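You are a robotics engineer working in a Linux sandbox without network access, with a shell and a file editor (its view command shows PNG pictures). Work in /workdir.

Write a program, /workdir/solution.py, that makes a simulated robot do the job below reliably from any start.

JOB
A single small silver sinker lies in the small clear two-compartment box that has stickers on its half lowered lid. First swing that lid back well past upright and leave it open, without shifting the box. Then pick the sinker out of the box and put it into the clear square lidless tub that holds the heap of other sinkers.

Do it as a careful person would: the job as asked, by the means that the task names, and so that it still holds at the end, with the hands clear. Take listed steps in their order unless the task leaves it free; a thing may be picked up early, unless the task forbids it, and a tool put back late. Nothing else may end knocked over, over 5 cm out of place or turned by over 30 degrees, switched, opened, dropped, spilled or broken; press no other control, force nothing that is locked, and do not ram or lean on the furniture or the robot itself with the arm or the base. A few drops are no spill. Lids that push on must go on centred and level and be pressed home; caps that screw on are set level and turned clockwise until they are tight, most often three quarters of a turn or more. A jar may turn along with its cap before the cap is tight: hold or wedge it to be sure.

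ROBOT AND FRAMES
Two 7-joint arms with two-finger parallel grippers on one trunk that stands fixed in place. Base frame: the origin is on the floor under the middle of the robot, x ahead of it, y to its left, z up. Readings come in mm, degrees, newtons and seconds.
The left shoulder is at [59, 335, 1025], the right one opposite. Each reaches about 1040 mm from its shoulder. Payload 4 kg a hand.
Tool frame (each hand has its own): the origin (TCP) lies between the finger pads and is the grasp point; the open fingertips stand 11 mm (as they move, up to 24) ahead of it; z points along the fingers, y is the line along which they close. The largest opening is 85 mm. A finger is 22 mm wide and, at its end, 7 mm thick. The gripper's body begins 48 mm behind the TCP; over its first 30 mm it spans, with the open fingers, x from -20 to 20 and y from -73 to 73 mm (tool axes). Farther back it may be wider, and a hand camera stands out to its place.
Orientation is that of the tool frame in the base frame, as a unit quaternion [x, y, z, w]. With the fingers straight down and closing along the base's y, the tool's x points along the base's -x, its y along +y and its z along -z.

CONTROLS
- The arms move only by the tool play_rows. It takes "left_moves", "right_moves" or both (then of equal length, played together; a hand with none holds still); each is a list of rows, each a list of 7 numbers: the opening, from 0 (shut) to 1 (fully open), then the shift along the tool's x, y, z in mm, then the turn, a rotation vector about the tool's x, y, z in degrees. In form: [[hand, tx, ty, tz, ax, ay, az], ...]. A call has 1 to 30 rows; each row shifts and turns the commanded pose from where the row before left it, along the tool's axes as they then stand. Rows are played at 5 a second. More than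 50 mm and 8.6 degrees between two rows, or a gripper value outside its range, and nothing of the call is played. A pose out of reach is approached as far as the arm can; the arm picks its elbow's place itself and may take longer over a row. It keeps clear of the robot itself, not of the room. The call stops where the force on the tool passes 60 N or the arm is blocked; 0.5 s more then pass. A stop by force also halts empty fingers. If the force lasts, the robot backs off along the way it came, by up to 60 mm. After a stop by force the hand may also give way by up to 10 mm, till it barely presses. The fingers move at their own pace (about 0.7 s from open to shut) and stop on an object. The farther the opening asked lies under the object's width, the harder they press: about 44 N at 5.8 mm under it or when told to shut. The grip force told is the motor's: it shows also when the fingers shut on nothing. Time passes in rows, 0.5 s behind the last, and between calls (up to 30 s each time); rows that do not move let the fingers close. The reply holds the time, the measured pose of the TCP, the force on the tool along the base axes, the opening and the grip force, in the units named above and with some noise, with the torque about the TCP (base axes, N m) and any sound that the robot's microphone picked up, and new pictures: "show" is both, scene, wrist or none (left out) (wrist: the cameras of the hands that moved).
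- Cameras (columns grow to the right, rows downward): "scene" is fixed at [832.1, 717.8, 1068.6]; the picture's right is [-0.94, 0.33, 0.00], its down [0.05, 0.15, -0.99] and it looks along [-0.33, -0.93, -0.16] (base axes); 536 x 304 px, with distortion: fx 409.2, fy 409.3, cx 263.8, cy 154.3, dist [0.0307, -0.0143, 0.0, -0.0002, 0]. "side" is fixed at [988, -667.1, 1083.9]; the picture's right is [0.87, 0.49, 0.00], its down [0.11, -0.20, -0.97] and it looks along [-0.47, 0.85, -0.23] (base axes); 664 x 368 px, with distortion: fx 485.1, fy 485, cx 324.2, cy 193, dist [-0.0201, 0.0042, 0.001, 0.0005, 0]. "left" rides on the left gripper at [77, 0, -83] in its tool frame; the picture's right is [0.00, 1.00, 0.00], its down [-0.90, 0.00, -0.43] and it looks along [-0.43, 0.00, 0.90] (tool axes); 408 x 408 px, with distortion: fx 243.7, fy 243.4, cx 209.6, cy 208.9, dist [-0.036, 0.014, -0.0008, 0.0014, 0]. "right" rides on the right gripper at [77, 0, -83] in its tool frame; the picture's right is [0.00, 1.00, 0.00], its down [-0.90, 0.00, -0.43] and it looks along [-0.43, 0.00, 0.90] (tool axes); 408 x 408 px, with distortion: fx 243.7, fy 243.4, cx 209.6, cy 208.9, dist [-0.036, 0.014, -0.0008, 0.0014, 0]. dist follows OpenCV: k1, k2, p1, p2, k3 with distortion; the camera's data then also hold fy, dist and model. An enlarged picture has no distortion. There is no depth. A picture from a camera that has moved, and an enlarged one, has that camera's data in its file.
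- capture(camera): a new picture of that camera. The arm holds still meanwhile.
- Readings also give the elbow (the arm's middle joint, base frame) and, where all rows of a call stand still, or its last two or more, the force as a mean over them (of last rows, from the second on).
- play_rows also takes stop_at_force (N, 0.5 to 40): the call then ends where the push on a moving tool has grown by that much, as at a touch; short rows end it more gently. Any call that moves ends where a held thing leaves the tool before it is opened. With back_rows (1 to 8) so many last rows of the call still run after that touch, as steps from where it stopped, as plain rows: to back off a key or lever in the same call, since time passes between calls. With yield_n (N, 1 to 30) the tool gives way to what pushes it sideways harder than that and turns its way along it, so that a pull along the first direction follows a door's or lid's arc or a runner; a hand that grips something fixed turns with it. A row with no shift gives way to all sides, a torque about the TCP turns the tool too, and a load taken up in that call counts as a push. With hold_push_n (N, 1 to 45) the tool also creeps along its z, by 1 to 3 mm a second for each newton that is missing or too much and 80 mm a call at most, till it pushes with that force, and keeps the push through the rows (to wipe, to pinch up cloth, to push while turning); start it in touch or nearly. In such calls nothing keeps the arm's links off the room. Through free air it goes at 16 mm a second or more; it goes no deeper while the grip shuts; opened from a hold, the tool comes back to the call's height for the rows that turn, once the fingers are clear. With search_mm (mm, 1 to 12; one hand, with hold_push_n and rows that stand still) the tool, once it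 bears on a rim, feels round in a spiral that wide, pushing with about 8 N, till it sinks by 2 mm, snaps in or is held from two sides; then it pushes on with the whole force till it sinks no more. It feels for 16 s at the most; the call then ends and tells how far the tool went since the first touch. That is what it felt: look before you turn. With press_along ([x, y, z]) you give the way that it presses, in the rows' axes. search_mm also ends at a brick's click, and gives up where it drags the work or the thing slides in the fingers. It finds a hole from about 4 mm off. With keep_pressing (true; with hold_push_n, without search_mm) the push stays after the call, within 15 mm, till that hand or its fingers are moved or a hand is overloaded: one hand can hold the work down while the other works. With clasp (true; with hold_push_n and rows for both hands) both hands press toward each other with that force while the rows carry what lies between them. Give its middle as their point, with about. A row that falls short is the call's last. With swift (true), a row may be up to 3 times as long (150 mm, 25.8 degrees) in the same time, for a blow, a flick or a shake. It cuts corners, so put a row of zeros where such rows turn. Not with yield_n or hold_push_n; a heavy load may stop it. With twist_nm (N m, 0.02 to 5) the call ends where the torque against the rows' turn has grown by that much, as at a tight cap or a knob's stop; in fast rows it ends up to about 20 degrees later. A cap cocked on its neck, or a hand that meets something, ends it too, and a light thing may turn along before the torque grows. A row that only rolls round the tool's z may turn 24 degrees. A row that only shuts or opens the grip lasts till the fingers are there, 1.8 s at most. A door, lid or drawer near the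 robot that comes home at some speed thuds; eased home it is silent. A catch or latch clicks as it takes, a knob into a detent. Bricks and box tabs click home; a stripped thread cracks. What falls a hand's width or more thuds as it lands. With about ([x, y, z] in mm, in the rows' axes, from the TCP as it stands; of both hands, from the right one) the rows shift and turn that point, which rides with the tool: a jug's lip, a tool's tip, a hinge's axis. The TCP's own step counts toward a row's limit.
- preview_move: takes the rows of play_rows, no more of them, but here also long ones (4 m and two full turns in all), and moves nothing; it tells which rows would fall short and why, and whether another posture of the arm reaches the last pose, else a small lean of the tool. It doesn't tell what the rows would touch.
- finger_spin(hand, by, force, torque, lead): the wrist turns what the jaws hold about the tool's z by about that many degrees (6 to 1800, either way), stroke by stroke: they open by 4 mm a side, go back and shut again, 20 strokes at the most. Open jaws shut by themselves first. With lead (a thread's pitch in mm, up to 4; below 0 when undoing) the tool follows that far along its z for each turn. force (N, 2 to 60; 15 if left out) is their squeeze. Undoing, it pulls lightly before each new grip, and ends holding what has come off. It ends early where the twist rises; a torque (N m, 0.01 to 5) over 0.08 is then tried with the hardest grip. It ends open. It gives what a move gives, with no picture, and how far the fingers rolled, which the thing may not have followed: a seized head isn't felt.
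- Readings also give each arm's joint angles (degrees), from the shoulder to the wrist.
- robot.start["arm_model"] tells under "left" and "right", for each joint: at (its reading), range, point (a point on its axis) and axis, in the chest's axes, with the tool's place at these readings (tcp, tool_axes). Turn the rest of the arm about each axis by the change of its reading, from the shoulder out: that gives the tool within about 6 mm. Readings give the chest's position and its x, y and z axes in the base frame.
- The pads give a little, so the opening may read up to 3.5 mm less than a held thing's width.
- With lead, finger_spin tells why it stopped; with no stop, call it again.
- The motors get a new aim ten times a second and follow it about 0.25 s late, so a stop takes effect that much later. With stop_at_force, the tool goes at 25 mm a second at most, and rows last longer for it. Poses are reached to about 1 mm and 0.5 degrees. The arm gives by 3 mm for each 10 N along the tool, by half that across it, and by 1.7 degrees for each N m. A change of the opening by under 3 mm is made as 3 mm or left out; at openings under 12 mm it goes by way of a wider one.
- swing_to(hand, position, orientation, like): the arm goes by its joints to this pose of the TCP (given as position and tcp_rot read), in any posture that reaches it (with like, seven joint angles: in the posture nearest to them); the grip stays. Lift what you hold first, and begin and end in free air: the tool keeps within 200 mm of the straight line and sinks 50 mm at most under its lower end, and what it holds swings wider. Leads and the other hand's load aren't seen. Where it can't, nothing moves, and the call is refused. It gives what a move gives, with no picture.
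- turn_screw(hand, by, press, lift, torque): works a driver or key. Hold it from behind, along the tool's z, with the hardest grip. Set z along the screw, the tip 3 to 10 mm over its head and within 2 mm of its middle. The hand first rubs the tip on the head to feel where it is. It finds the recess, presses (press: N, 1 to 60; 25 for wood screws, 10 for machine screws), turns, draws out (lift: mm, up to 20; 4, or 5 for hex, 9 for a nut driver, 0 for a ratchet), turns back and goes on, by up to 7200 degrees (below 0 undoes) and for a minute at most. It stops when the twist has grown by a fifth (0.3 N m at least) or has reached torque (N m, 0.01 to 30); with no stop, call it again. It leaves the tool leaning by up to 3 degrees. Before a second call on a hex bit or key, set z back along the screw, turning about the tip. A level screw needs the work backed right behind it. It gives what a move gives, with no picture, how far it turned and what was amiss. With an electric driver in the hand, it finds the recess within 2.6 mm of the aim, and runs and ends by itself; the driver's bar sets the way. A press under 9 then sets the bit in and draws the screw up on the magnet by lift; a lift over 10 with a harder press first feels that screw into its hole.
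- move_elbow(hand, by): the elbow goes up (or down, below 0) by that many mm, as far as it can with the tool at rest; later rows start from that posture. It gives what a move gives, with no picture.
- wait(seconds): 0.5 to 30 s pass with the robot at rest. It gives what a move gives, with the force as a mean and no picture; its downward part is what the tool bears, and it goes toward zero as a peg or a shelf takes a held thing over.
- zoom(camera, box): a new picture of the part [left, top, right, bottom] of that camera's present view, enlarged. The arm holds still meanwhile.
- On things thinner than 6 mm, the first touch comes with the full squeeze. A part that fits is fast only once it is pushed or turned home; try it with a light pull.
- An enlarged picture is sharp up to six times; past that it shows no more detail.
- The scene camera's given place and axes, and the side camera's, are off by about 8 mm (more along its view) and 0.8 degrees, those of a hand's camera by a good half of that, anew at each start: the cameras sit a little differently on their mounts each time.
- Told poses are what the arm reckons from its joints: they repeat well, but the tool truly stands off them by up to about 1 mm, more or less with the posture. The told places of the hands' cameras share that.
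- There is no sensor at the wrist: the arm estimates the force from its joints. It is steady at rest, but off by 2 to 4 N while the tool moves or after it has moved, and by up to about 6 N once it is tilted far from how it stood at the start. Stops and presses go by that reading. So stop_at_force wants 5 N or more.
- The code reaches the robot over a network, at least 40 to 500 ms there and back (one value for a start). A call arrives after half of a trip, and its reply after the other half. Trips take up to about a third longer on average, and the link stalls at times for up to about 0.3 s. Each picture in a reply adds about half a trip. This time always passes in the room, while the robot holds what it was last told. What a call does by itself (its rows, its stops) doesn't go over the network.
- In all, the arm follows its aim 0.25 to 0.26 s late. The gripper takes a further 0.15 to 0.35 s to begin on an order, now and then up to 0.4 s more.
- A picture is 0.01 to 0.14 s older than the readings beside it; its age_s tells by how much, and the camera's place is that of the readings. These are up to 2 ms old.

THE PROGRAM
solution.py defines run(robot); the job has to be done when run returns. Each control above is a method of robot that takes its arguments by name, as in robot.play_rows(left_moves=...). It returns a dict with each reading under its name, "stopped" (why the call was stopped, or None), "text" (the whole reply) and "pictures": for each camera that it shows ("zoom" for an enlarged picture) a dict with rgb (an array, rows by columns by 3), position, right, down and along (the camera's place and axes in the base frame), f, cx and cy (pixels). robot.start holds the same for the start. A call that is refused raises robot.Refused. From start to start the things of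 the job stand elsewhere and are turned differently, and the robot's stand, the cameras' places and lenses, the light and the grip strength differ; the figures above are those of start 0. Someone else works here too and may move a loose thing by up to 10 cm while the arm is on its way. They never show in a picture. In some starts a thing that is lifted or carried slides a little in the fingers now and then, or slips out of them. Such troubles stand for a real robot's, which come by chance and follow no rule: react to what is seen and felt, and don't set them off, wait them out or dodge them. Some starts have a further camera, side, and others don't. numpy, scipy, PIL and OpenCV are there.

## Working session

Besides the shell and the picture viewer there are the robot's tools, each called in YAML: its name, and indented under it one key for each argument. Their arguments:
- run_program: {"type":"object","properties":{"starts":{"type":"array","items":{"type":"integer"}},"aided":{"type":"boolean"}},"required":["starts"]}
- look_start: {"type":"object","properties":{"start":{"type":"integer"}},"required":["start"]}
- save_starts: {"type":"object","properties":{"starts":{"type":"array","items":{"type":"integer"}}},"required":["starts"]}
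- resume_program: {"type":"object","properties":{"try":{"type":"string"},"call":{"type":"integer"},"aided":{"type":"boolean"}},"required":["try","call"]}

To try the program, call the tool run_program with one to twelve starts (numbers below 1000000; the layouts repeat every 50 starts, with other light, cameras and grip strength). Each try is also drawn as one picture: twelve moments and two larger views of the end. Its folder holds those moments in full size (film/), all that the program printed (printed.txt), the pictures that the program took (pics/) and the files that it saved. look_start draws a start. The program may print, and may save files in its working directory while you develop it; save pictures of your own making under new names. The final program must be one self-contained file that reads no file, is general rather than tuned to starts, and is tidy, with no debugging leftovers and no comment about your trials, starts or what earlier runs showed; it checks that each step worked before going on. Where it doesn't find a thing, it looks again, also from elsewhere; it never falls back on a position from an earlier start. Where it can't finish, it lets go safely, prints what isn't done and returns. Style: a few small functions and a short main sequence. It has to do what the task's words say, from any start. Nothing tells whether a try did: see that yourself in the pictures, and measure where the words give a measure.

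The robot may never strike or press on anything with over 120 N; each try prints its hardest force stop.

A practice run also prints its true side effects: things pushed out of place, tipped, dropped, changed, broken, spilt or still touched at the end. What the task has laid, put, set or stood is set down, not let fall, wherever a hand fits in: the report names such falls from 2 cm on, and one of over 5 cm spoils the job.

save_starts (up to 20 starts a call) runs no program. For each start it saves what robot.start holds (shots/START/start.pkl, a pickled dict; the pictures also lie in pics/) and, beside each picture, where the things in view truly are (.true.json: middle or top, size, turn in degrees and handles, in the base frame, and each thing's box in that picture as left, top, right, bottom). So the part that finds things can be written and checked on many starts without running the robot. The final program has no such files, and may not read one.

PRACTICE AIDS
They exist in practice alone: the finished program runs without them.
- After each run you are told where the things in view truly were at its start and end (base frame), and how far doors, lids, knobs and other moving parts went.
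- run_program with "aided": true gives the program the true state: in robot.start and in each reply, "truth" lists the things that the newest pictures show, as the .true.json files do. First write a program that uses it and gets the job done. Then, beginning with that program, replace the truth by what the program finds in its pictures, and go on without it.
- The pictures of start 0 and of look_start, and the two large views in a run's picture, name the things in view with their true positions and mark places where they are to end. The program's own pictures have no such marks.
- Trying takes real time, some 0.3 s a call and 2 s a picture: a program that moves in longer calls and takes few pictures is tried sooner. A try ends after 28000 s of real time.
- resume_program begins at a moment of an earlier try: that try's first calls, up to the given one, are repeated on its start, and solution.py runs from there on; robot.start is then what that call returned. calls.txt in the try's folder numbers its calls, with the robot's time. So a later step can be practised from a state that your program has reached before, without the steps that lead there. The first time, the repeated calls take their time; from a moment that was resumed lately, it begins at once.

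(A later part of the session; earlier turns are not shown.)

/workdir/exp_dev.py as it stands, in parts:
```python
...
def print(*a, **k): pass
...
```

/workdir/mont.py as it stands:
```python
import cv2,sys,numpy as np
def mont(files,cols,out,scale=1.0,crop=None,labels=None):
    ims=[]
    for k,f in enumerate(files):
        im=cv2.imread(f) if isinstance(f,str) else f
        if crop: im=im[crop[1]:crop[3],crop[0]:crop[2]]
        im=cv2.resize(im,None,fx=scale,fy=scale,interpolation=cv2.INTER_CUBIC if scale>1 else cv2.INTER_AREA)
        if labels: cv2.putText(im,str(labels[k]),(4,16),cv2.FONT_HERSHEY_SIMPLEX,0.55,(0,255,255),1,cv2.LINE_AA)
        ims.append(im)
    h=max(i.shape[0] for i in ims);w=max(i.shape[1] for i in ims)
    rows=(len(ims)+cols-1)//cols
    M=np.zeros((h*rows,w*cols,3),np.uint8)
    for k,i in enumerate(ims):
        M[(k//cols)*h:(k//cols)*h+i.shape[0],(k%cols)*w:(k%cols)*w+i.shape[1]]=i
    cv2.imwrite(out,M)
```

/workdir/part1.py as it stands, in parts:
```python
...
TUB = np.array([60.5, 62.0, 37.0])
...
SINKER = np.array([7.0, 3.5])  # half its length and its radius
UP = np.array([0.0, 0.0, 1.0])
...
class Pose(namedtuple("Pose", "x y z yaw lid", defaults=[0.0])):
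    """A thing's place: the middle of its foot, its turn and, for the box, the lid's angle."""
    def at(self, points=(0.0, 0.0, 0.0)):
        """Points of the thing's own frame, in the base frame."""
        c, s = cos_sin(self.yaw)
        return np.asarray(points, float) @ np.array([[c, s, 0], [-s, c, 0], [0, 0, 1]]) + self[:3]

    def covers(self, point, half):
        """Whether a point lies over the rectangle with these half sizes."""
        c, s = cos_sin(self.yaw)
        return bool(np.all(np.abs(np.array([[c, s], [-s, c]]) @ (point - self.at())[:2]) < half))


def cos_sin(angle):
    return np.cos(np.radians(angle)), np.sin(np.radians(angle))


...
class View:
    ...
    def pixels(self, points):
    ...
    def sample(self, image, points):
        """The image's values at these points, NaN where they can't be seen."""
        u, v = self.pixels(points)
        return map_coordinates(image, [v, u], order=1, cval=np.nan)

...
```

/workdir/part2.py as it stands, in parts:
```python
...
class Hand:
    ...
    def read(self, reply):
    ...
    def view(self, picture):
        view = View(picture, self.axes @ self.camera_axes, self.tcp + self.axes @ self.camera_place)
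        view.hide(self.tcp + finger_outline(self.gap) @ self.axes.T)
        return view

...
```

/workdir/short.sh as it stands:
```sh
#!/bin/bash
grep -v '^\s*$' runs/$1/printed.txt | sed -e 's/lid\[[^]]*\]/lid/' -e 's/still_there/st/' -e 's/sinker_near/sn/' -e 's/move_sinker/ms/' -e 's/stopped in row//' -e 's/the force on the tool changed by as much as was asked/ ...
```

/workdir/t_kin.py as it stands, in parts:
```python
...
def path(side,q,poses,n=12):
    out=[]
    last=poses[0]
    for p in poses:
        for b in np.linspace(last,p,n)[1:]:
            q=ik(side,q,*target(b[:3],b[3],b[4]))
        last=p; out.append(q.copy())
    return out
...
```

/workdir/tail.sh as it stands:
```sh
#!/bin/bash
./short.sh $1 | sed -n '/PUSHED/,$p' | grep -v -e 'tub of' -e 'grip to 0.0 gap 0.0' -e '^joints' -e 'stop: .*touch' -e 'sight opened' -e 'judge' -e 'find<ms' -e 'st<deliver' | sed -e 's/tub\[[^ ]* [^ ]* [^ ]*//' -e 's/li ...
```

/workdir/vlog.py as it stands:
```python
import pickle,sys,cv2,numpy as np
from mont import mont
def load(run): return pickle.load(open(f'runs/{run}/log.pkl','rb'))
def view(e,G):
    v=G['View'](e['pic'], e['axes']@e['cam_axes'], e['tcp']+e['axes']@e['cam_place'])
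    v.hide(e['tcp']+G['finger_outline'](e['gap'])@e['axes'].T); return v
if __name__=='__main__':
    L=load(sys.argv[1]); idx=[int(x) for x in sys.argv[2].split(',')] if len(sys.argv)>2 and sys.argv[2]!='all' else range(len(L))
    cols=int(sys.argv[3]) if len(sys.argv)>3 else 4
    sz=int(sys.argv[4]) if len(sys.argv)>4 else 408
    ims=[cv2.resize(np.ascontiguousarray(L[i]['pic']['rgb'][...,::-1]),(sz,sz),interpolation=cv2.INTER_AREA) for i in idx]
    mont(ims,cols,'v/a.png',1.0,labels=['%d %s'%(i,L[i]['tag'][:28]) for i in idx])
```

```bash
cd /workdir; python - <<'E'
from vlog import *
ims=[];lab=[]
for r,idx in (('020_start124',(9,19,20,21)),('020_start109',(9,14,21,27))):
    L=load(r)
    for i in idx: ims.append(cv2.resize(np.ascontiguousarray(L[i]['pic']['rgb'][...,::-1]),(440,440),interpolation=cv2.INTER_AREA)); lab.append('%s %d'%(r[-3:],i))
mont(ims,4,'v/a.png',1.0,labels=lab)
print(L[9]['pic']['rgb'].shape,L[9]['pic']['f'])
E
./tail.sh 020_start109 | grep -A3 -e plan_ | grep -v '^--' | head -24; tail -n 4 runs/020_start109/printed.txt | cut -c1-100 | head -1; cat t_sk2.py
```

```text
(408, 408, 3) 646.9
      plan_grasp None
  #28 r sn<roll_out<ms t=193.0 edge [ 572.5 -110.3  865.3] az 24 tilt 25 gap 0.0 | sinker[838, 86, 767]/-92.0 
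      sinker_spots ((0.41, [636.2 -79.6 759.1  90.    0. ]))
      plan_roll (-40, 0, [627.6 -78.9 766.1], [-4.2  4.3 -0. ])
      feel_down False off [-0.2 -0.3 -8.3] at [618.9 -72.2 757.9]
  #31 l sn<find_sinker<ms t=222.3 edge [723.7 147.6 874.6] az -16 tilt 25 gap 0.0 | sinker[838, 86, 767]/-92.0  box[800, 120, 775]/-90.0
      sinker_spots ((0.26, [836.1  87.8 762.   90.    0. ]))
      plan_grasp Grasp(60,0,7.0,[4.3 7.4 0. ])
      grip to 17.0 gap 16.8 edge [896.9 228.5 870.2]
  #54 l sn<pick t=319.0 edge [633.3  54.4 806.2] az 60 tilt 0 gap 16.8 | sinker[838, 86, 767]/-92.0  box[800, 120, 775]/-90.0
      sinker_spots ()
      plan_grasp Grasp(60,0,7.0,[4.3 7.4 0. ])
      grip to 17.0 gap 16.8 edge [547.3 153.9 872.3]
  #70 l sn<pick t=385.3 edge [632.4 150.2 806.7] az 60 tilt -0 gap 16.8 | sinker[838, 86, 767]/-92.0  box[800, 120, 775]/-90.0
      sinker_spots ()
      plan_grasp Grasp(60,0,7.0,[4.3 7.4 0. ])
      grip to 17.0 gap 16.8 edge [546.5 153.8 872.9]
  #86 l sn<pick t=450.5 edge [632.  177.2 807.3] az 60 tilt 0 gap 16.8 | sinker[838, 86, 767]/-92.0  box[800, 120, 775]/-90.0
      sinker_spots ()
      plan_grasp Grasp(60,0,7.0,[4.3 7.4 0. ])
      grip to 17.0 gap 16.8 edge [546.8 153.5 873.2]
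  #102 l sn<pick t=518.0 edge [632.  164.7 807.2] az 60 tilt -0 gap 16.8 | sinker[838, 86, 767]/-92.0  box[800, 120, 775]/-90.0
      sinker_spots ()
      plan_grasp None
Not done: the sinker could not be picked up
import sys,glob,os,numpy as np
exec(open('part1.py').read()); exec(open('part2.py').read())
from vlog import *
np.set_printoptions(suppress=True,precision=2,linewidth=200)
R={}
for r in [r for a in sys.argv[1:] for r in sorted(glob.glob('runs/'+a))]:
    L=load(os.path.basename(r))
    for i,e in enumerate(L):
        if not e['args']: continue
        v=view(e,globals()); mid,half=e['args']; T=e['truth'].get('sinker')
        sp=sinker_spots(v,np.array(mid),half-10)
        c=np.array(T['centre'],float) if T else np.zeros(3)
        tub=e['truth'].get('tub'); tub=tub and Pose(*tub['centre'],tub['yaw'])
        t=[s for s in sp if np.hypot(*(s[1].at()-c)[:2])<5]; f=[s for s in sp if np.hypot(*(s[1].at()-c)[:2])>=5 and not (tub and tub.covers(s[1].at(),TUB[:2]))]
        inside=T and np.abs(c-mid)[:2].max()<half-12
        R.setdefault(int(half),[]).append((r[5:],i,t[0][0] if t else (0 if inside else np.nan),f[0][0] if f else 0,*((t[0][1].at()-c)[:2] if t else (np.nan,np.nan)),((t[0][1].yaw-T['yaw']+90)%180-90 if t else np.nan), f[0][1] if f else None))
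for k,r in R.items():
    a=np.array([x[2:7] for x in r],float); print(k,len(r),'true min %.2f med %.2f'%(np.nanmin(a[:,0]),np.nanmedian(a[:,0])),'false max %.2f'%a[:,1].max(),'err mean',np.nanmean(a[:,2:],0),'max',np.nanmax(np.abs(a[:,2:]),0))
    for x in r:
        if x[2]<0.35 or x[3]>0.25 or (k<30 and np.hypot(x[4],x[5])>1.6): print('   ',x[:2],np.array(x[2:7]),x[7] and np.array(x[7][:2]))
```

View /workdir/v/a.png

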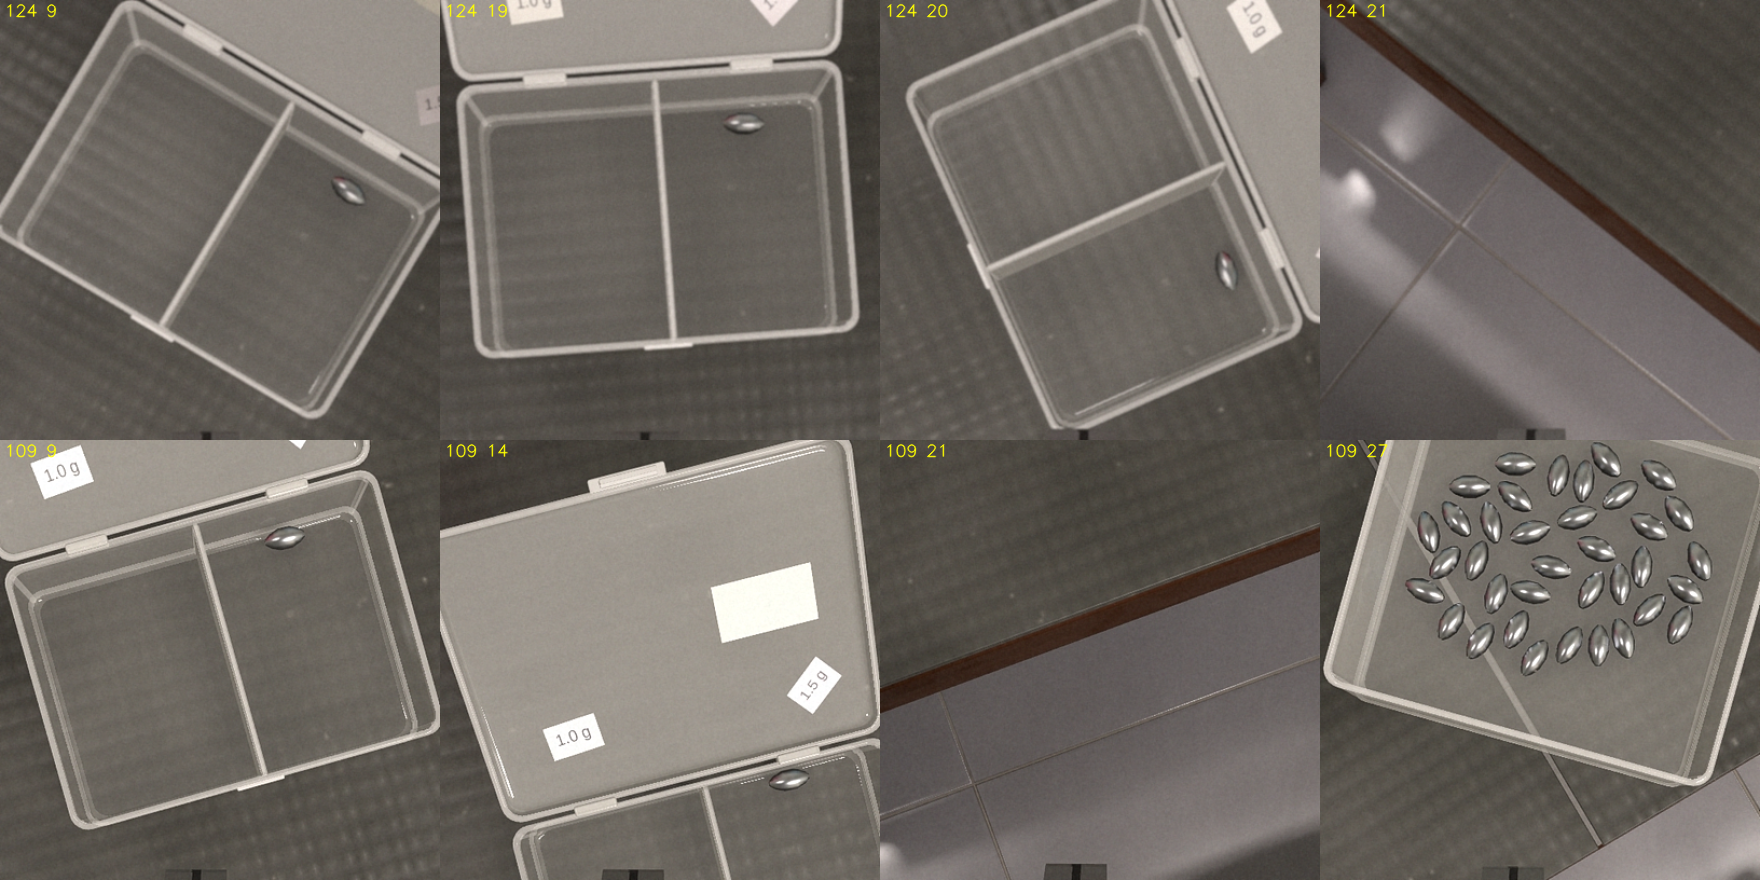

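```bash
cd /workdir; cat > mk_sk.py <<'E'
import sys,glob,os,pickle,numpy as np
exec(open('part1.py').read()); exec(open('part2.py').read())
from vlog import *
D=[]
for r in [r for a in sys.argv[1:] for r in sorted(glob.glob('runs/'+a))]:
    if not os.path.exists(r+'/log.pkl'): continue
    L=load(os.path.basename(r)); tub=None; seen=set(); last=None
    for i,e in enumerate(L):
        if 'tub' in e['truth']: t=e['truth']['tub']; tub=Pose(*t['centre'],t['yaw'])
        last=e['truth'].get('sinker',last)
        if not e['args'] or last is None: continue
        mid,half=e['args']; key=(tuple(np.round(np.array(mid)[:2]/20)),int(half),round(np.degrees(np.arctan2(e['axes'][0,1],-e['axes'][1,1]))/15),tuple(last['centre']),round(e['tcp'][2]/20))
        if key in seen: continue
        seen.add(key); D.append(dict(run=r[5:],i=i,e={k:e[k] for k in ('pic','axes','tcp','cam_axes','cam_place','gap')},mid=np.array(mid),half=half-16,T=last,tub=tub))
pickle.dump(D,open('v/sk.pkl','wb')); print(len(D))
E
python mk_sk.py '009*' '010*' '011*' '019*' '020*'
cat > t_sk3.py <<'E'
import sys,pickle,numpy as np,time
exec(open('part1.py').read())
from vlog import view
from multiprocessing import Pool
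cv2.setNumThreads(1)
np.set_printoptions(suppress=True,precision=2,linewidth=200)
FAINT=0.05
if len(sys.argv)>1: exec(open(sys.argv[1]).read())
if len(sys.argv)>2: exec(sys.argv[2])
D=pickle.load(open('v/sk.pkl','rb'))
def one(k):
    d=D[k]; v=view(d['e'],globals()); c=np.array(d['T']['centre'],float); half=max(d['half'],9)
    sp=sinker_spots(v,d['mid'],half)
    t=[s for s in sp if np.hypot(*(s[1].at()-c)[:2])<5.5]; f=[s for s in sp if np.hypot(*(s[1].at()-c)[:2])>=9 and not (d['tub'] and d['tub'].covers(s[1].at(),TUB[:2]-3))]
    u,w=v.pixels(c); inside=np.abs(c-d['mid'])[:2].max()<half-3 and 20<u<388 and 20<w<388 and np.isfinite(v.sample(v.hidden,c[None]))[0]
    return (t[0][0] if t else 0) if inside else np.nan,f[0][0] if f else 0,*((t[0][1].at()-c)[:2] if t and inside else (np.nan,np.nan)),((t[0][1].yaw-d['T']['yaw']+90)%180-90 if t and inside else np.nan),*(f[0][1][:2] if f else (0,0))
t0=time.time(); A=np.array(Pool(2).map(one,range(len(D))),float)
for h in sorted({d['half'] for d in D}):
    m=np.array([d['half']==h for d in D]); a=A[m]
    print(h,m.sum(),'true',np.sort(a[:,0])[:6],'med %.2f'%np.nanmedian(a[:,0]),'false',np.sort(a[:,1])[-6:],'err mean',np.nanmean(a[:,2:5],0),'max',np.nanmax(np.abs(a[:,2:5]),0))
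if '-v' in sys.argv:
    for k in list(np.argsort(np.nan_to_num(A[:,0],nan=9))[:6])+list(np.argsort(-A[:,1])[:8]): print(k,D[k]['run'],D[k]['i'],D[k]['half'],A[k])
print('%.0fs'%(time.time()-t0))
E
cat > v/d1.py <<'E'
IN=(-1.0,0.0); OUT=(0.5,1.5); SC=0.15; K=8; EPS=0.05; ABS=False
def oval_band(yaw, inner, outer, mm, sector=None):
    (x, y), (c, s) = np.mgrid[-18:19, -18:19] * mm, cos_sin(yaw)
    x, y = c * x + s * y, c * y - s * x
    small, large = (np.hypot(x / a, y / b) < 1 for a, b in SINKER + [[inner], [outer]])
    band = large & ~small
    if sector is not None:
        band &= np.rint(np.arctan2(y / SINKER[1], x / SINKER[0]) * K / 2 / np.pi) % K == sector
    return np.float32(band / band.sum())
def sinker_spots(view, middle, half, mm=0.5):
    points, plan = view.plan(middle + SINKER[1] * UP, half + 12, mm)
    seen = np.isfinite(plan)
    plan = np.nan_to_num(plan[tuple(distance_transform_edt(~seen, return_distances=False, return_indices=True))])
    low = cv2.erode(plan, np.ones((2, 2)))
    yaws, scores = np.arange(0, 180, 10), []
    for yaw in yaws:
        steps = np.array([cv2.filter2D(plan, -1, oval_band(yaw, *OUT, mm, k) - oval_band(yaw, *IN, mm, k)) for k in range(K)])
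        if ABS: steps=np.abs(steps)
        scores.append(np.exp(np.log(np.maximum(np.tanh(steps / SC), 0) + EPS).mean(0)))
    best, yaw = np.max(scores, 0)*seen, yaws[np.argmax(scores, 0)]
    peaks = (best == maximum_filter(best, 21)) & (np.abs(points - middle)[..., :2].max(-1) <= half) & (best > FAINT)
    return sorted(((best[i, j], Pose(*points[i, j, :2], middle[2], yaw[i, j])) for i, j in np.argwhere(peaks)), reverse=True)
E
python t_sk3.py; python t_sk3.py v/d1.py pass -v
```

```text
144
4 20 true [0.58 0.6  0.6  0.65 0.68 0.68] med 0.71 false [0. 0. 0. 0. 0. 0.] err mean [ 0.2  -0.25 -0.3 ] max [0.99 2.63 4.  ]
5 13 true [0.61 0.78 0.8  0.81 0.81 0.81] med 0.82 false [0. 0. 0. 0. 0. 0.] err mean [ 0.04 -0.46 -0.23] max [1.09 2.32 1.  ]
7 41 true [0.38 0.4  0.42 0.43 0.44 0.46] med 0.60 false [0.   0.   0.16 0.16 0.21 0.41] err mean [ 0.07 -0.35 -0.35] max [1.35 2.63 4.  ]
66 70 true [0.   0.16 0.26 0.27 0.28 0.29] med 0.56 false [0.26 0.39 0.42 0.42 0.42 0.49] err mean [-0.6   0.73 -0.83] max [ 2.97  2.63 16.  ]
19s
4 20 true [0.54 0.54 0.55 0.56 0.56 0.57] med 0.63 false [0.   0.2  0.22 0.23 0.26 0.27] err mean [ 0.25  0.75 24.2 ] max [ 2.47  4.87 66.  ]
5 13 true [0.9  0.92 0.92 0.92 0.94 0.95] med 0.95 false [0. 0. 0. 0. 0. 0.] err mean [0.42 0.16 5.92] max [ 1.59  1.86 20.  ]
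7 41 true [0. 0. 0. 0. 0. 0.] med 0.48 false [0.25 0.36 0.38 0.43 0.44 0.56] err mean [  1.76   1.3  -10.04] max [ 4.96  4.65 80.  ]
66 70 true [0.   0.   0.   0.34 0.37 0.41] med 0.48 false [0.78 0.79 0.79 0.79 0.82 0.84] err mean [ 1.47  0.76 -2.45] max [ 5.33  3.5  82.  ]
7 009_start12 9 7 [  0.     0.25    nan    nan    nan 742.53  43.88]
10 009_start13 9 7 [ 0.  0. nan nan nan  0.  0.]
13 009_start13 14 7 [ 0.  0. nan nan nan  0.  0.]
31 009_start19 9 7 [ 0.  0. nan nan nan  0.  0.]
25 009_start17 9 7 [  0.     0.23    nan    nan    nan 742.09  30.45]
40 010_start13 9 7 [ 0.  0. nan nan nan  0.  0.]
114 020_start109 27 66 [   nan   0.84    nan    nan    nan 646.17 -69.61]
106 020_start109 19 66 [  0.67   0.82   4.67  -1.11  82.   759.67  55.89]
136 020_start124 21 66 [   nan   0.79    nan    nan    nan 583.2  131.5 ]
108 020_start109 21 66 [   nan   0.79    nan    nan    nan 633.67 185.89]
107 020_start109 20 66 [  0.63   0.79   4.17  -0.61  82.   842.67  58.39]
75 011_start22 8 66 [  0.     0.78    nan    nan    nan 796.35 184.47]
113 020_start109 26 66 [   nan   0.78    nan    nan    nan 632.67 267.39]
104 020_start109 17 66 [  0.7    0.77  -0.33   3.39  12.   904.17 -32.11]
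40s
```

```bash
cd /workdir && ls && wc -l part1.py part2.py devlog.py && cat part1.py
```

```text
calib2.py
calib_dev.py
cont_dev.py
dev.py
devlog.py
exp_dev.py
geo.py
kin.py
mk_sk.py
mont.py
nudge_dev.py
part1.py
part2.py
pics
resume_dev.py
runs
short.sh
shots
show.py
solution.py
start0
summ.py
t_dbg.py
t_find.py
t_kin.py
t_ov.py
t_ov2.py
t_plan.py
t_roll.py
t_sight.py
t_sk.py
t_sk2.py
t_sk3.py
t_still.py
tail.sh
tmp_dev.py
trace_dev.py
v
vlog.py
wall_dev.py
  340 part1.py
  466 part2.py
   59 devlog.py
  865 total
"""Swing the sorting box's lid open, then move its one sinker into the tub of sinkers.

Lengths are in mm and angles in degrees. Everything is found with the hand cameras.
"""
from collections import namedtuple

import cv2
import numpy as np
from scipy.ndimage import distance_transform_edt, map_coordinates, maximum_filter
from scipy.optimize import minimize
from scipy.spatial.transform import Rotation

SHOULDER = np.array([59.0, 335.0, 1025.0])  # the left one
POSTURE = [-33, 31, -89, 109, 68, 63, -79]  # either arm's joints at work: the elbow up and out, the wrist bent
ARM = 724.0          # from shoulder to wrist, the elbow still a little bent
HAND = 333.5         # from wrist to fingertips
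TIP = 24.0           # from the TCP to the shut fingertips
HALF_PAD = 11.0      # half a finger's width
FINGER = 13.5        # a finger's thickness, with its back
END = np.array([HALF_PAD, 7.0, 0.0])  # half sizes of the shut fingers' ends
FULL_GAP = 85.0

TABLE = 760.0        # a usual table's height: where the search begins, measured from there on
FLOOR = 3.0          # thickness of the box's and the tub's bottom
WALL = 1.5           # from a rim's middle to the inside of its wall
BOX = np.array([44.0, 62.0, 30.0])  # half sizes of the rim, and its height
TUB = np.array([60.5, 62.0, 37.0])
DIVIDER = -1.5       # across the box; the box's x runs from its clasp to its hinge
HINGE = np.array([47.0, 0.0, BOX[2]])
LID = 91.0           # from the hinge to the lid's free edge
SINKER = np.array([7.0, 3.5])  # half its length and its radius
UP = np.array([0.0, 0.0, 1.0])

OPEN = 160.0         # how far the lid is swung
CARRY = TUB[2] + 9   # how high over the table the sinker is carried
WIDE, NARROW = 10.0, 4.0  # the jaws' play round the sinker: on the way down, and just before they shut
CLOSE = 240.0        # the camera's distance for measuring
SURE, MAYBE = 0.4, 0.15  # qualities of a sighting: to rely on, and worth a closer look
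ALIKE = 0.5          # likeness of a thing that is where it was expected
PLAIN, FAINT = 0.42, 0.24  # scores of a sinker that is plain to see, and of a possible one


class Failed(Exception):
    """A step that could not be done."""


class Slipped(Failed):
    """The sinker left the fingers before it was set down."""


class Pose(namedtuple("Pose", "x y z yaw lid", defaults=[0.0])):
    """A thing's place: the middle of its foot, its turn and, for the box, the lid's angle."""

    def at(self, points=(0.0, 0.0, 0.0)):
        """Points of the thing's own frame, in the base frame."""
        c, s = cos_sin(self.yaw)
        return np.asarray(points, float) @ np.array([[c, s, 0], [-s, c, 0], [0, 0, 1]]) + self[:3]

    def covers(self, point, half):
        """Whether a point lies over the rectangle with these half sizes."""
        c, s = cos_sin(self.yaw)
        return bool(np.all(np.abs(np.array([[c, s], [-s, c]]) @ (point - self.at())[:2]) < half))


def cos_sin(angle):
    return np.cos(np.radians(angle)), np.sin(np.radians(angle))


def unit(vectors):
    return vectors / np.linalg.norm(vectors, axis=-1, keepdims=True)


def polish(score, start, steps):
    """Climb to the nearest peak of score; steps gives each variable's scale."""
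    simplex = np.vstack([np.zeros(len(start)), np.eye(len(start))])
    best = minimize(lambda d: -score(start + d * steps), simplex[0], method="Nelder-Mead",
                    options={"initial_simplex": simplex, "xatol": 0.02, "fatol": 1e-4})
    return start + best.x * steps


# ---------------------------------------------------------------- pictures

class View:
    """A picture, as log brightness, with the axes and the place of its camera."""

    def __init__(self, picture, axes, place):
        self.picture, self.axes, self.place = picture, axes, place
        self.image = np.log(picture["rgb"].mean(2, dtype=np.float32) + 10)
        self.hidden = np.zeros_like(self.image)

    def hide(self, outline):
        """Leave the part of the picture within these points out of all that is measured."""
        cv2.fillPoly(self.hidden, [np.int32(np.column_stack(self.pixels(outline)))], np.nan)

    def pixels(self, points):
        seen = (points - self.place) @ self.axes
        x, y = (seen[..., i] / np.maximum(seen[..., 2], 1.0) for i in (0, 1))
        k1, k2, p1, p2, _ = self.picture.get("dist", np.zeros(5))
        r = np.minimum(x * x + y * y, 4.0)
        k = 1 + r * (k1 + r * k2)
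        x, y = x * k + 2 * p1 * x * y + p2 * (r + 2 * x * x), y * k + 2 * p2 * x * y + p1 * (r + 2 * y * y)
        f = self.picture["f"]
        return f * x + self.picture["cx"], self.picture.get("fy", f) * y + self.picture["cy"]

    def pixel_size(self, point):
        return np.linalg.norm(point - self.place) / self.picture["f"]

    def blurred(self, mm, point):
        """The picture smoothed over that many mm at that point."""
        return cv2.GaussianBlur(self.image, (0, 0), max(0.6, mm / self.pixel_size(point))) + self.hidden

    def sample(self, image, points):
        """The image's values at these points, NaN where they can't be seen."""
        u, v = self.pixels(points)
        return map_coordinates(image, [v, u], order=1, cval=np.nan)

    def plan(self, middle, half, mm):
        """The level square round middle as seen from above: its points and its image."""
        steps = np.arange(-half, half + mm / 2, mm)
        points = middle + np.stack(np.meshgrid(steps, steps, [0.0], indexing="ij"), -1)[:, :, 0]
        return points, self.sample(self.blurred(0.4 * mm, middle), points)


def pad_edges(gap):
    """Points on the finger pads' sharp edges in the tool frame, and ways to their bright sides."""
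    y = gap / 2
    end = TIP + 0.2 - 57.15 + np.sqrt(57.15 ** 2 - (y - 5) ** 2)  # the fingers swing on links
    edges = [((-11, y, end - 34), (-11, y, end - 7), (-1, 0, 0)),
             ((-6, y, end), (6, y, end), (0, 0, 1)),
             ((11, y + 1.4, end - 34), (11, y + 1.4, end - 7), (0, 1, 0)),
             ((11, y + 6.4, end - 34), (11, y + 6.4, end - 14), (0, -1, 0)),
             ((11, y + 2.8, end - 37.6), (11, y + 5.2, end - 37.6), (0, 0, 1))]
    return np.concatenate([np.linspace([a, n], [b, n], 10) * [1, side, 1]
                           for a, b, n in edges for side in (1, -1)]).transpose(1, 0, 2)


def finger_outline(gap):
    """What the gripper hides from its camera, as an outline in the tool frame."""
    y = gap / 2
    half = [(0.72 * y - 0.5, -18), (0.72 * y - 0.5, -2), (y - 0.7, TIP + 1), (y + FINGER + 2, TIP + 1),
            (y + FINGER + 2, -15), (y + 36, -15), (110, -50), (110, -70)]
    return np.array([(HALF_PAD, y, z) for y, z in half] + [(HALF_PAD, -y, z) for y, z in half[::-1]])


def true_mount(view, gap):
    """Where the camera really sits, from its own fingers in a view given in the tool frame."""
    points, bright = pad_edges(gap)
    image = view.blurred(0.3, points.mean(0))

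    def sharpness(shift, width):
        edge = points - np.asarray(shift)[..., None, :]
        step = view.sample(image, edge + width * bright) - view.sample(image, edge - width * bright)
        return np.tanh(np.nan_to_num(step) / 0.6).mean(-1)

    shifts = np.mgrid[-15:15.1:1.5, -15:15.1:1.5, -18:18.1:1.5].reshape(3, -1).T
    shift = polish(lambda s: sharpness(s, 0.7), shifts[sharpness(shifts, 1.5).argmax()], 0.7)
    return view.place + shift, sharpness(shift, 0.7)


# ---------------------------------------------------------------- the box and the tub

def rectangle(half_x, half_y, z, corner=7.0):
    """The four sides of a level rectangle, without its rounded corners."""
    x, y = half_x - corner, half_y - corner
    return [[(s * half_x, -y, z), (s * half_x, y, z)] for s in (-1, 1)] + \
           [[(-x, s * half_y, z), (x, s * half_y, z)] for s in (-1, 1)]


def on_lid(angle, radius, y, lift=0.0):
    """A point of the lid in the box's frame; lift is toward the lid's outside."""
    c, s = cos_sin(angle)
    return HINGE + [lift * s - radius * c, y, lift * c + radius * s]


def tray_panels(half_x, half_y, height):
    """A clear tray as panels with their opacities: its bottom, its walls and its rim."""
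    ring = np.array([(-1, -1, 0), (-1, 1, 0), (1, 1, 0), (1, -1, 0)])
    foot = ring * [half_x, half_y, 0]
    outer, inner = (ring * [half_x + d, half_y + d, 0] + height * UP for d in (1.2, -1.2))
    return [(foot, 0.15)] + [([a[i - 1], a[i], b[i], b[i - 1]], opacity) for i in range(4)
                             for a, b, opacity in ((foot, outer, 0.15), (inner, outer, 0.5))]


def box_panels(angle):
    """The box with its divider, and its lid, skirt and clasp at that angle."""
    x, y, z = BOX
    lid = [(3, -y), (3, y), (LID, y), (LID, -y)]
    return tray_panels(*BOX) + [
        ([(-x, DIVIDER, 0), (x, DIVIDER, 0), (x, DIVIDER, z), (-x, DIVIDER, z)], 0.15),
        ([(-x, DIVIDER - 1, z), (x, DIVIDER - 1, z), (x, DIVIDER + 1, z), (-x, DIVIDER + 1, z)], 0.5),
        ([on_lid(angle, *corner, 6) for corner in lid], 0.4),
        ([on_lid(angle, LID + 1, *corner) for corner in ((-11, -7), (11, -7), (11, 2), (-11, 2))], 0.9),
    ] + [([on_lid(angle, *lid[j], lift) for j, lift in ((i - 1, 0), (i, 0), (i, 6), (i - 1, 6))], 0.45)
         for i in range(4)]


def box_lines(back):
    """The front rim, and the side rims and the divider as far back as the lid leaves them free."""
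    return rectangle(*BOX)[:1] + [[(-37, y, BOX[2]), (back, y, BOX[2])] for y in (-BOX[1], DIVIDER, BOX[1])]


Model = namedtuple("Model", "name rims turn lid_angles")
HALF_SHUT_BOX = Model("box with the half lowered lid", box_lines(10), 360, range(24, 72, 3))
OPEN_BOX = Model("opened box", box_lines(37), 360, range(24, 185, 3))
SINKER_TUB = Model("tub of sinkers", rectangle(*TUB), 180, ())


def line_contrast(view, image, lines):
    """For points along each line, how much brighter they are than both of its sides."""
    points = np.linspace(lines[:, 0], lines[:, 1], 16, axis=1)
    across = unit(np.cross((lines[:, 1] - lines[:, 0])[:, None], points - view.place))
    across *= max(3.0, 2.5 * view.pixel_size(points.mean((0, 1))))
    middle, a, b = view.sample(image, np.stack([points, points + across, points - across]))
    return np.tanh((middle - 0.75 * np.maximum(a, b) - 0.25 * np.minimum(a, b)) / 0.25)


def all_there(contrast):
    """A score that is high only if each of the lines shows."""
    return np.exp(np.log(np.maximum(contrast, 0) + 0.05).mean(0))


def rim_guesses(view, model, table, count=8, mm=2.0):
    """The likeliest poses of a model's rims, sought at all places and turns in the view."""
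    rims = np.array(model.rims, float)
    distance = (table - view.place[2]) / view.axes[2, 2]
    middle = view.place + distance * (view.axes[:, 2] - 0.3 * view.axes[:, 1])
    points, plan = view.plan(np.r_[middle[:2], table + rims[0, 0, 2]], mm * round(distance / mm), mm)
    size, guesses = plan.shape, []
    for yaw in range(0, model.turn, 3):
        turn = cv2.getRotationMatrix2D(((size[0] - 1) / 2,) * 2, -yaw, 1)
        turned = cv2.warpAffine(plan, turn, size, borderValue=np.nan)
        ridges = [np.tanh(np.nan_to_num(turned - np.maximum(np.roll(turned, 2, i), np.roll(turned, -2, i))) / 0.2)
                  for i in (0, 1)]
        strips = []
        for a, b in rims[:, :, :2] / mm:
            length = np.abs(b - a).astype(int) + 1
            strip = cv2.blur(ridges[length.argmin()], tuple(length[::-1].tolist()))
            strips.append(np.roll(maximum_filter(strip, 2), -np.rint((a + b) / 2).astype(int), (0, 1)))
        score = all_there(np.array(strips))
        peak = np.array(np.unravel_index(score.argmax(), size))
        spot = Pose(*middle[:2], table, yaw).at(np.r_[(peak - (size[0] - 1) / 2) * mm, 0])
        guesses.append((score.max(), Pose(*spot, yaw)))
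    kept = []
    for _, pose in sorted(guesses, reverse=True):
        if all(np.hypot(pose.x - k.x, pose.y - k.y) > 12 or 15 < abs(pose.yaw - k.yaw) < model.turn - 15 for k in kept):
            kept.append(pose)
    return kept[:count]


def fit_rims(view, model, guess):
    """Refine a guess on the rims; gives how well they show, and the pose."""
    image, ray = view.blurred(0.7, guess.at()), guess.at(BOX[2] * UP) - view.place

    def moved(change):  # the height changes along the line of sight
        return Pose(*guess.at() + [*change[:2], 0] + change[2] * ray / ray[2], guess.yaw + change[3])

    def shown(*changes):
        lines = np.concatenate([moved(change).at(model.rims) for change in changes])
        return np.nan_to_num(line_contrast(view, image, lines)).mean(1).reshape(len(changes), -1)

    changes = np.mgrid[-4.5:5:1.5, -4.5:5:1.5, -10:11:5, -2:3:2].reshape(4, -1).T
    best = polish(lambda c: shown(c).mean() - (c[2] / 40) ** 2, changes[shown(*changes).mean(1).argmax()], 1.0)
    return all_there(shown(best)[0]), moved(best)


def likeness(view, pose, drawings, half=170, mm=2.0):
    """For each list of panels, how well its drawing correlates with the view."""
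    middle = pose.at(BOX[2] * UP)
    _, plan = view.plan(middle, half, mm)
    seen, table = np.isfinite(plan), np.nanpercentile(plan, 35)
    plan = np.fmax(plan, table)  # dark things, such as fingers, count as bare table

    def detail(image):
        return cv2.GaussianBlur(image, (0, 0), 0.8) - cv2.GaussianBlur(image, (0, 0), 4)

    scores, plan = [], detail(plan)
    for panels in drawings:
        clear = np.ones_like(plan)
        for corners, opacity in panels:
            rays = pose.at(corners) - view.place
            spots = view.place + rays * (middle[2] - view.place[2]) / np.minimum(rays[:, 2:], -10)
            cover = np.zeros(plan.shape, np.uint8)
            cv2.fillConvexPoly(cover, np.int32(((spots - middle)[:, 1::-1] + half) / mm * 16 + 0.5), 255, cv2.LINE_8, 4)
            clear *= 1 - cover * np.float32(opacity / 255)
        near = seen & (cv2.blur(clear, (7, 7)) < 0.999)
        a, b = detail(1 - clear)[near], plan[near]
        scores.append(float(a @ b / (np.linalg.norm(a) * np.linalg.norm(b) + 1e-9)))
    return scores


def glitter(view, tub):
    """How much fine detail the tub's floor shows: the mark of its heap."""
    _, plan = view.plan(tub.at((FLOOR + SINKER[1]) * UP), 24, 1.0)
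    detail = np.abs(plan - cv2.blur(plan, (9, 9)))
    return float(np.median(np.nan_to_num(detail)))


def judge(view, model, guess):
    """Fit a model near a guess; gives how well its rims show, its likeness and its pose."""
    rims, pose = fit_rims(view, model, guess)
    if not model.lid_angles:
        return rims, likeness(view, pose, [tray_panels(*TUB)])[0], pose
    like, angle = max(zip(likeness(view, pose, map(box_panels, model.lid_angles)), model.lid_angles))
    return rims, like, pose._replace(lid=angle)


def sight(view, model, table):
    """The best match for a model anywhere in the view: its quality and its pose."""
    matches = [(0.0, Pose(0, 0, table, 0))]
    for guess in rim_guesses(view, model, table):
        rims, like, pose = judge(view, model, guess)
        if model.lid_angles or glitter(view, pose) > 0.012:
            matches.append((rims * like, pose._replace(yaw=(pose.yaw + 180) % 360 - 180)))
    return max(matches)


# ---------------------------------------------------------------- the sinker

def oval_band(yaw, inner, outer, mm):
    """A filter for the mean between two ovals, each that much larger than the sinker."""
    (x, y), (c, s) = np.mgrid[-20:21, -20:21] * mm, cos_sin(yaw)
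    small, large = (np.hypot((c * x + s * y) / a, (c * y - s * x) / b) < 1 for a, b in SINKER + [[inner], [outer]])
    return np.float32((large & ~small) / np.sum(large & ~small))


def sinker_spots(view, middle, half, mm=0.5):
    """Shiny ovals with a dark outline within half mm of a point on a surface, the best first."""
    points, plan = view.plan(middle + SINKER[1] * UP, half + 12, mm)
    seen = np.isfinite(plan)
    plan = np.nan_to_num(plan[tuple(distance_transform_edt(~seen, return_distances=False, return_indices=True))])
    odd = np.float32(plan - cv2.medianBlur(np.uint8(plan * 45), 41) / 45)
    marks, dark = np.tanh((odd / 0.2) ** 2), np.tanh(maximum_filter(np.maximum(-odd, 0), 2) / 0.15)
    yaws, scores = np.arange(0, 180, 10), []
    for yaw in yaws:
        body, outline, round_it = (np.abs(cv2.filter2D(image, -1, oval_band(yaw, *band, mm))) for image, band in (
            (marks * seen, (-3.4, -0.5)), (dark * seen, (-0.7, 0.0)), (np.maximum(marks, dark), (1.0, 2.5))))
        scores.append(np.sqrt(body * outline) - round_it)
    best, yaw = np.max(scores, 0), yaws[np.argmax(scores, 0)]
    peaks = (best == maximum_filter(best, 21)) & (np.abs(points - middle)[..., :2].max(-1) <= half) & (best > FAINT)
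    return sorted(((best[i, j], Pose(*points[i, j, :2], middle[2], yaw[i, j])) for i, j in np.argwhere(peaks)), reverse=True)
```

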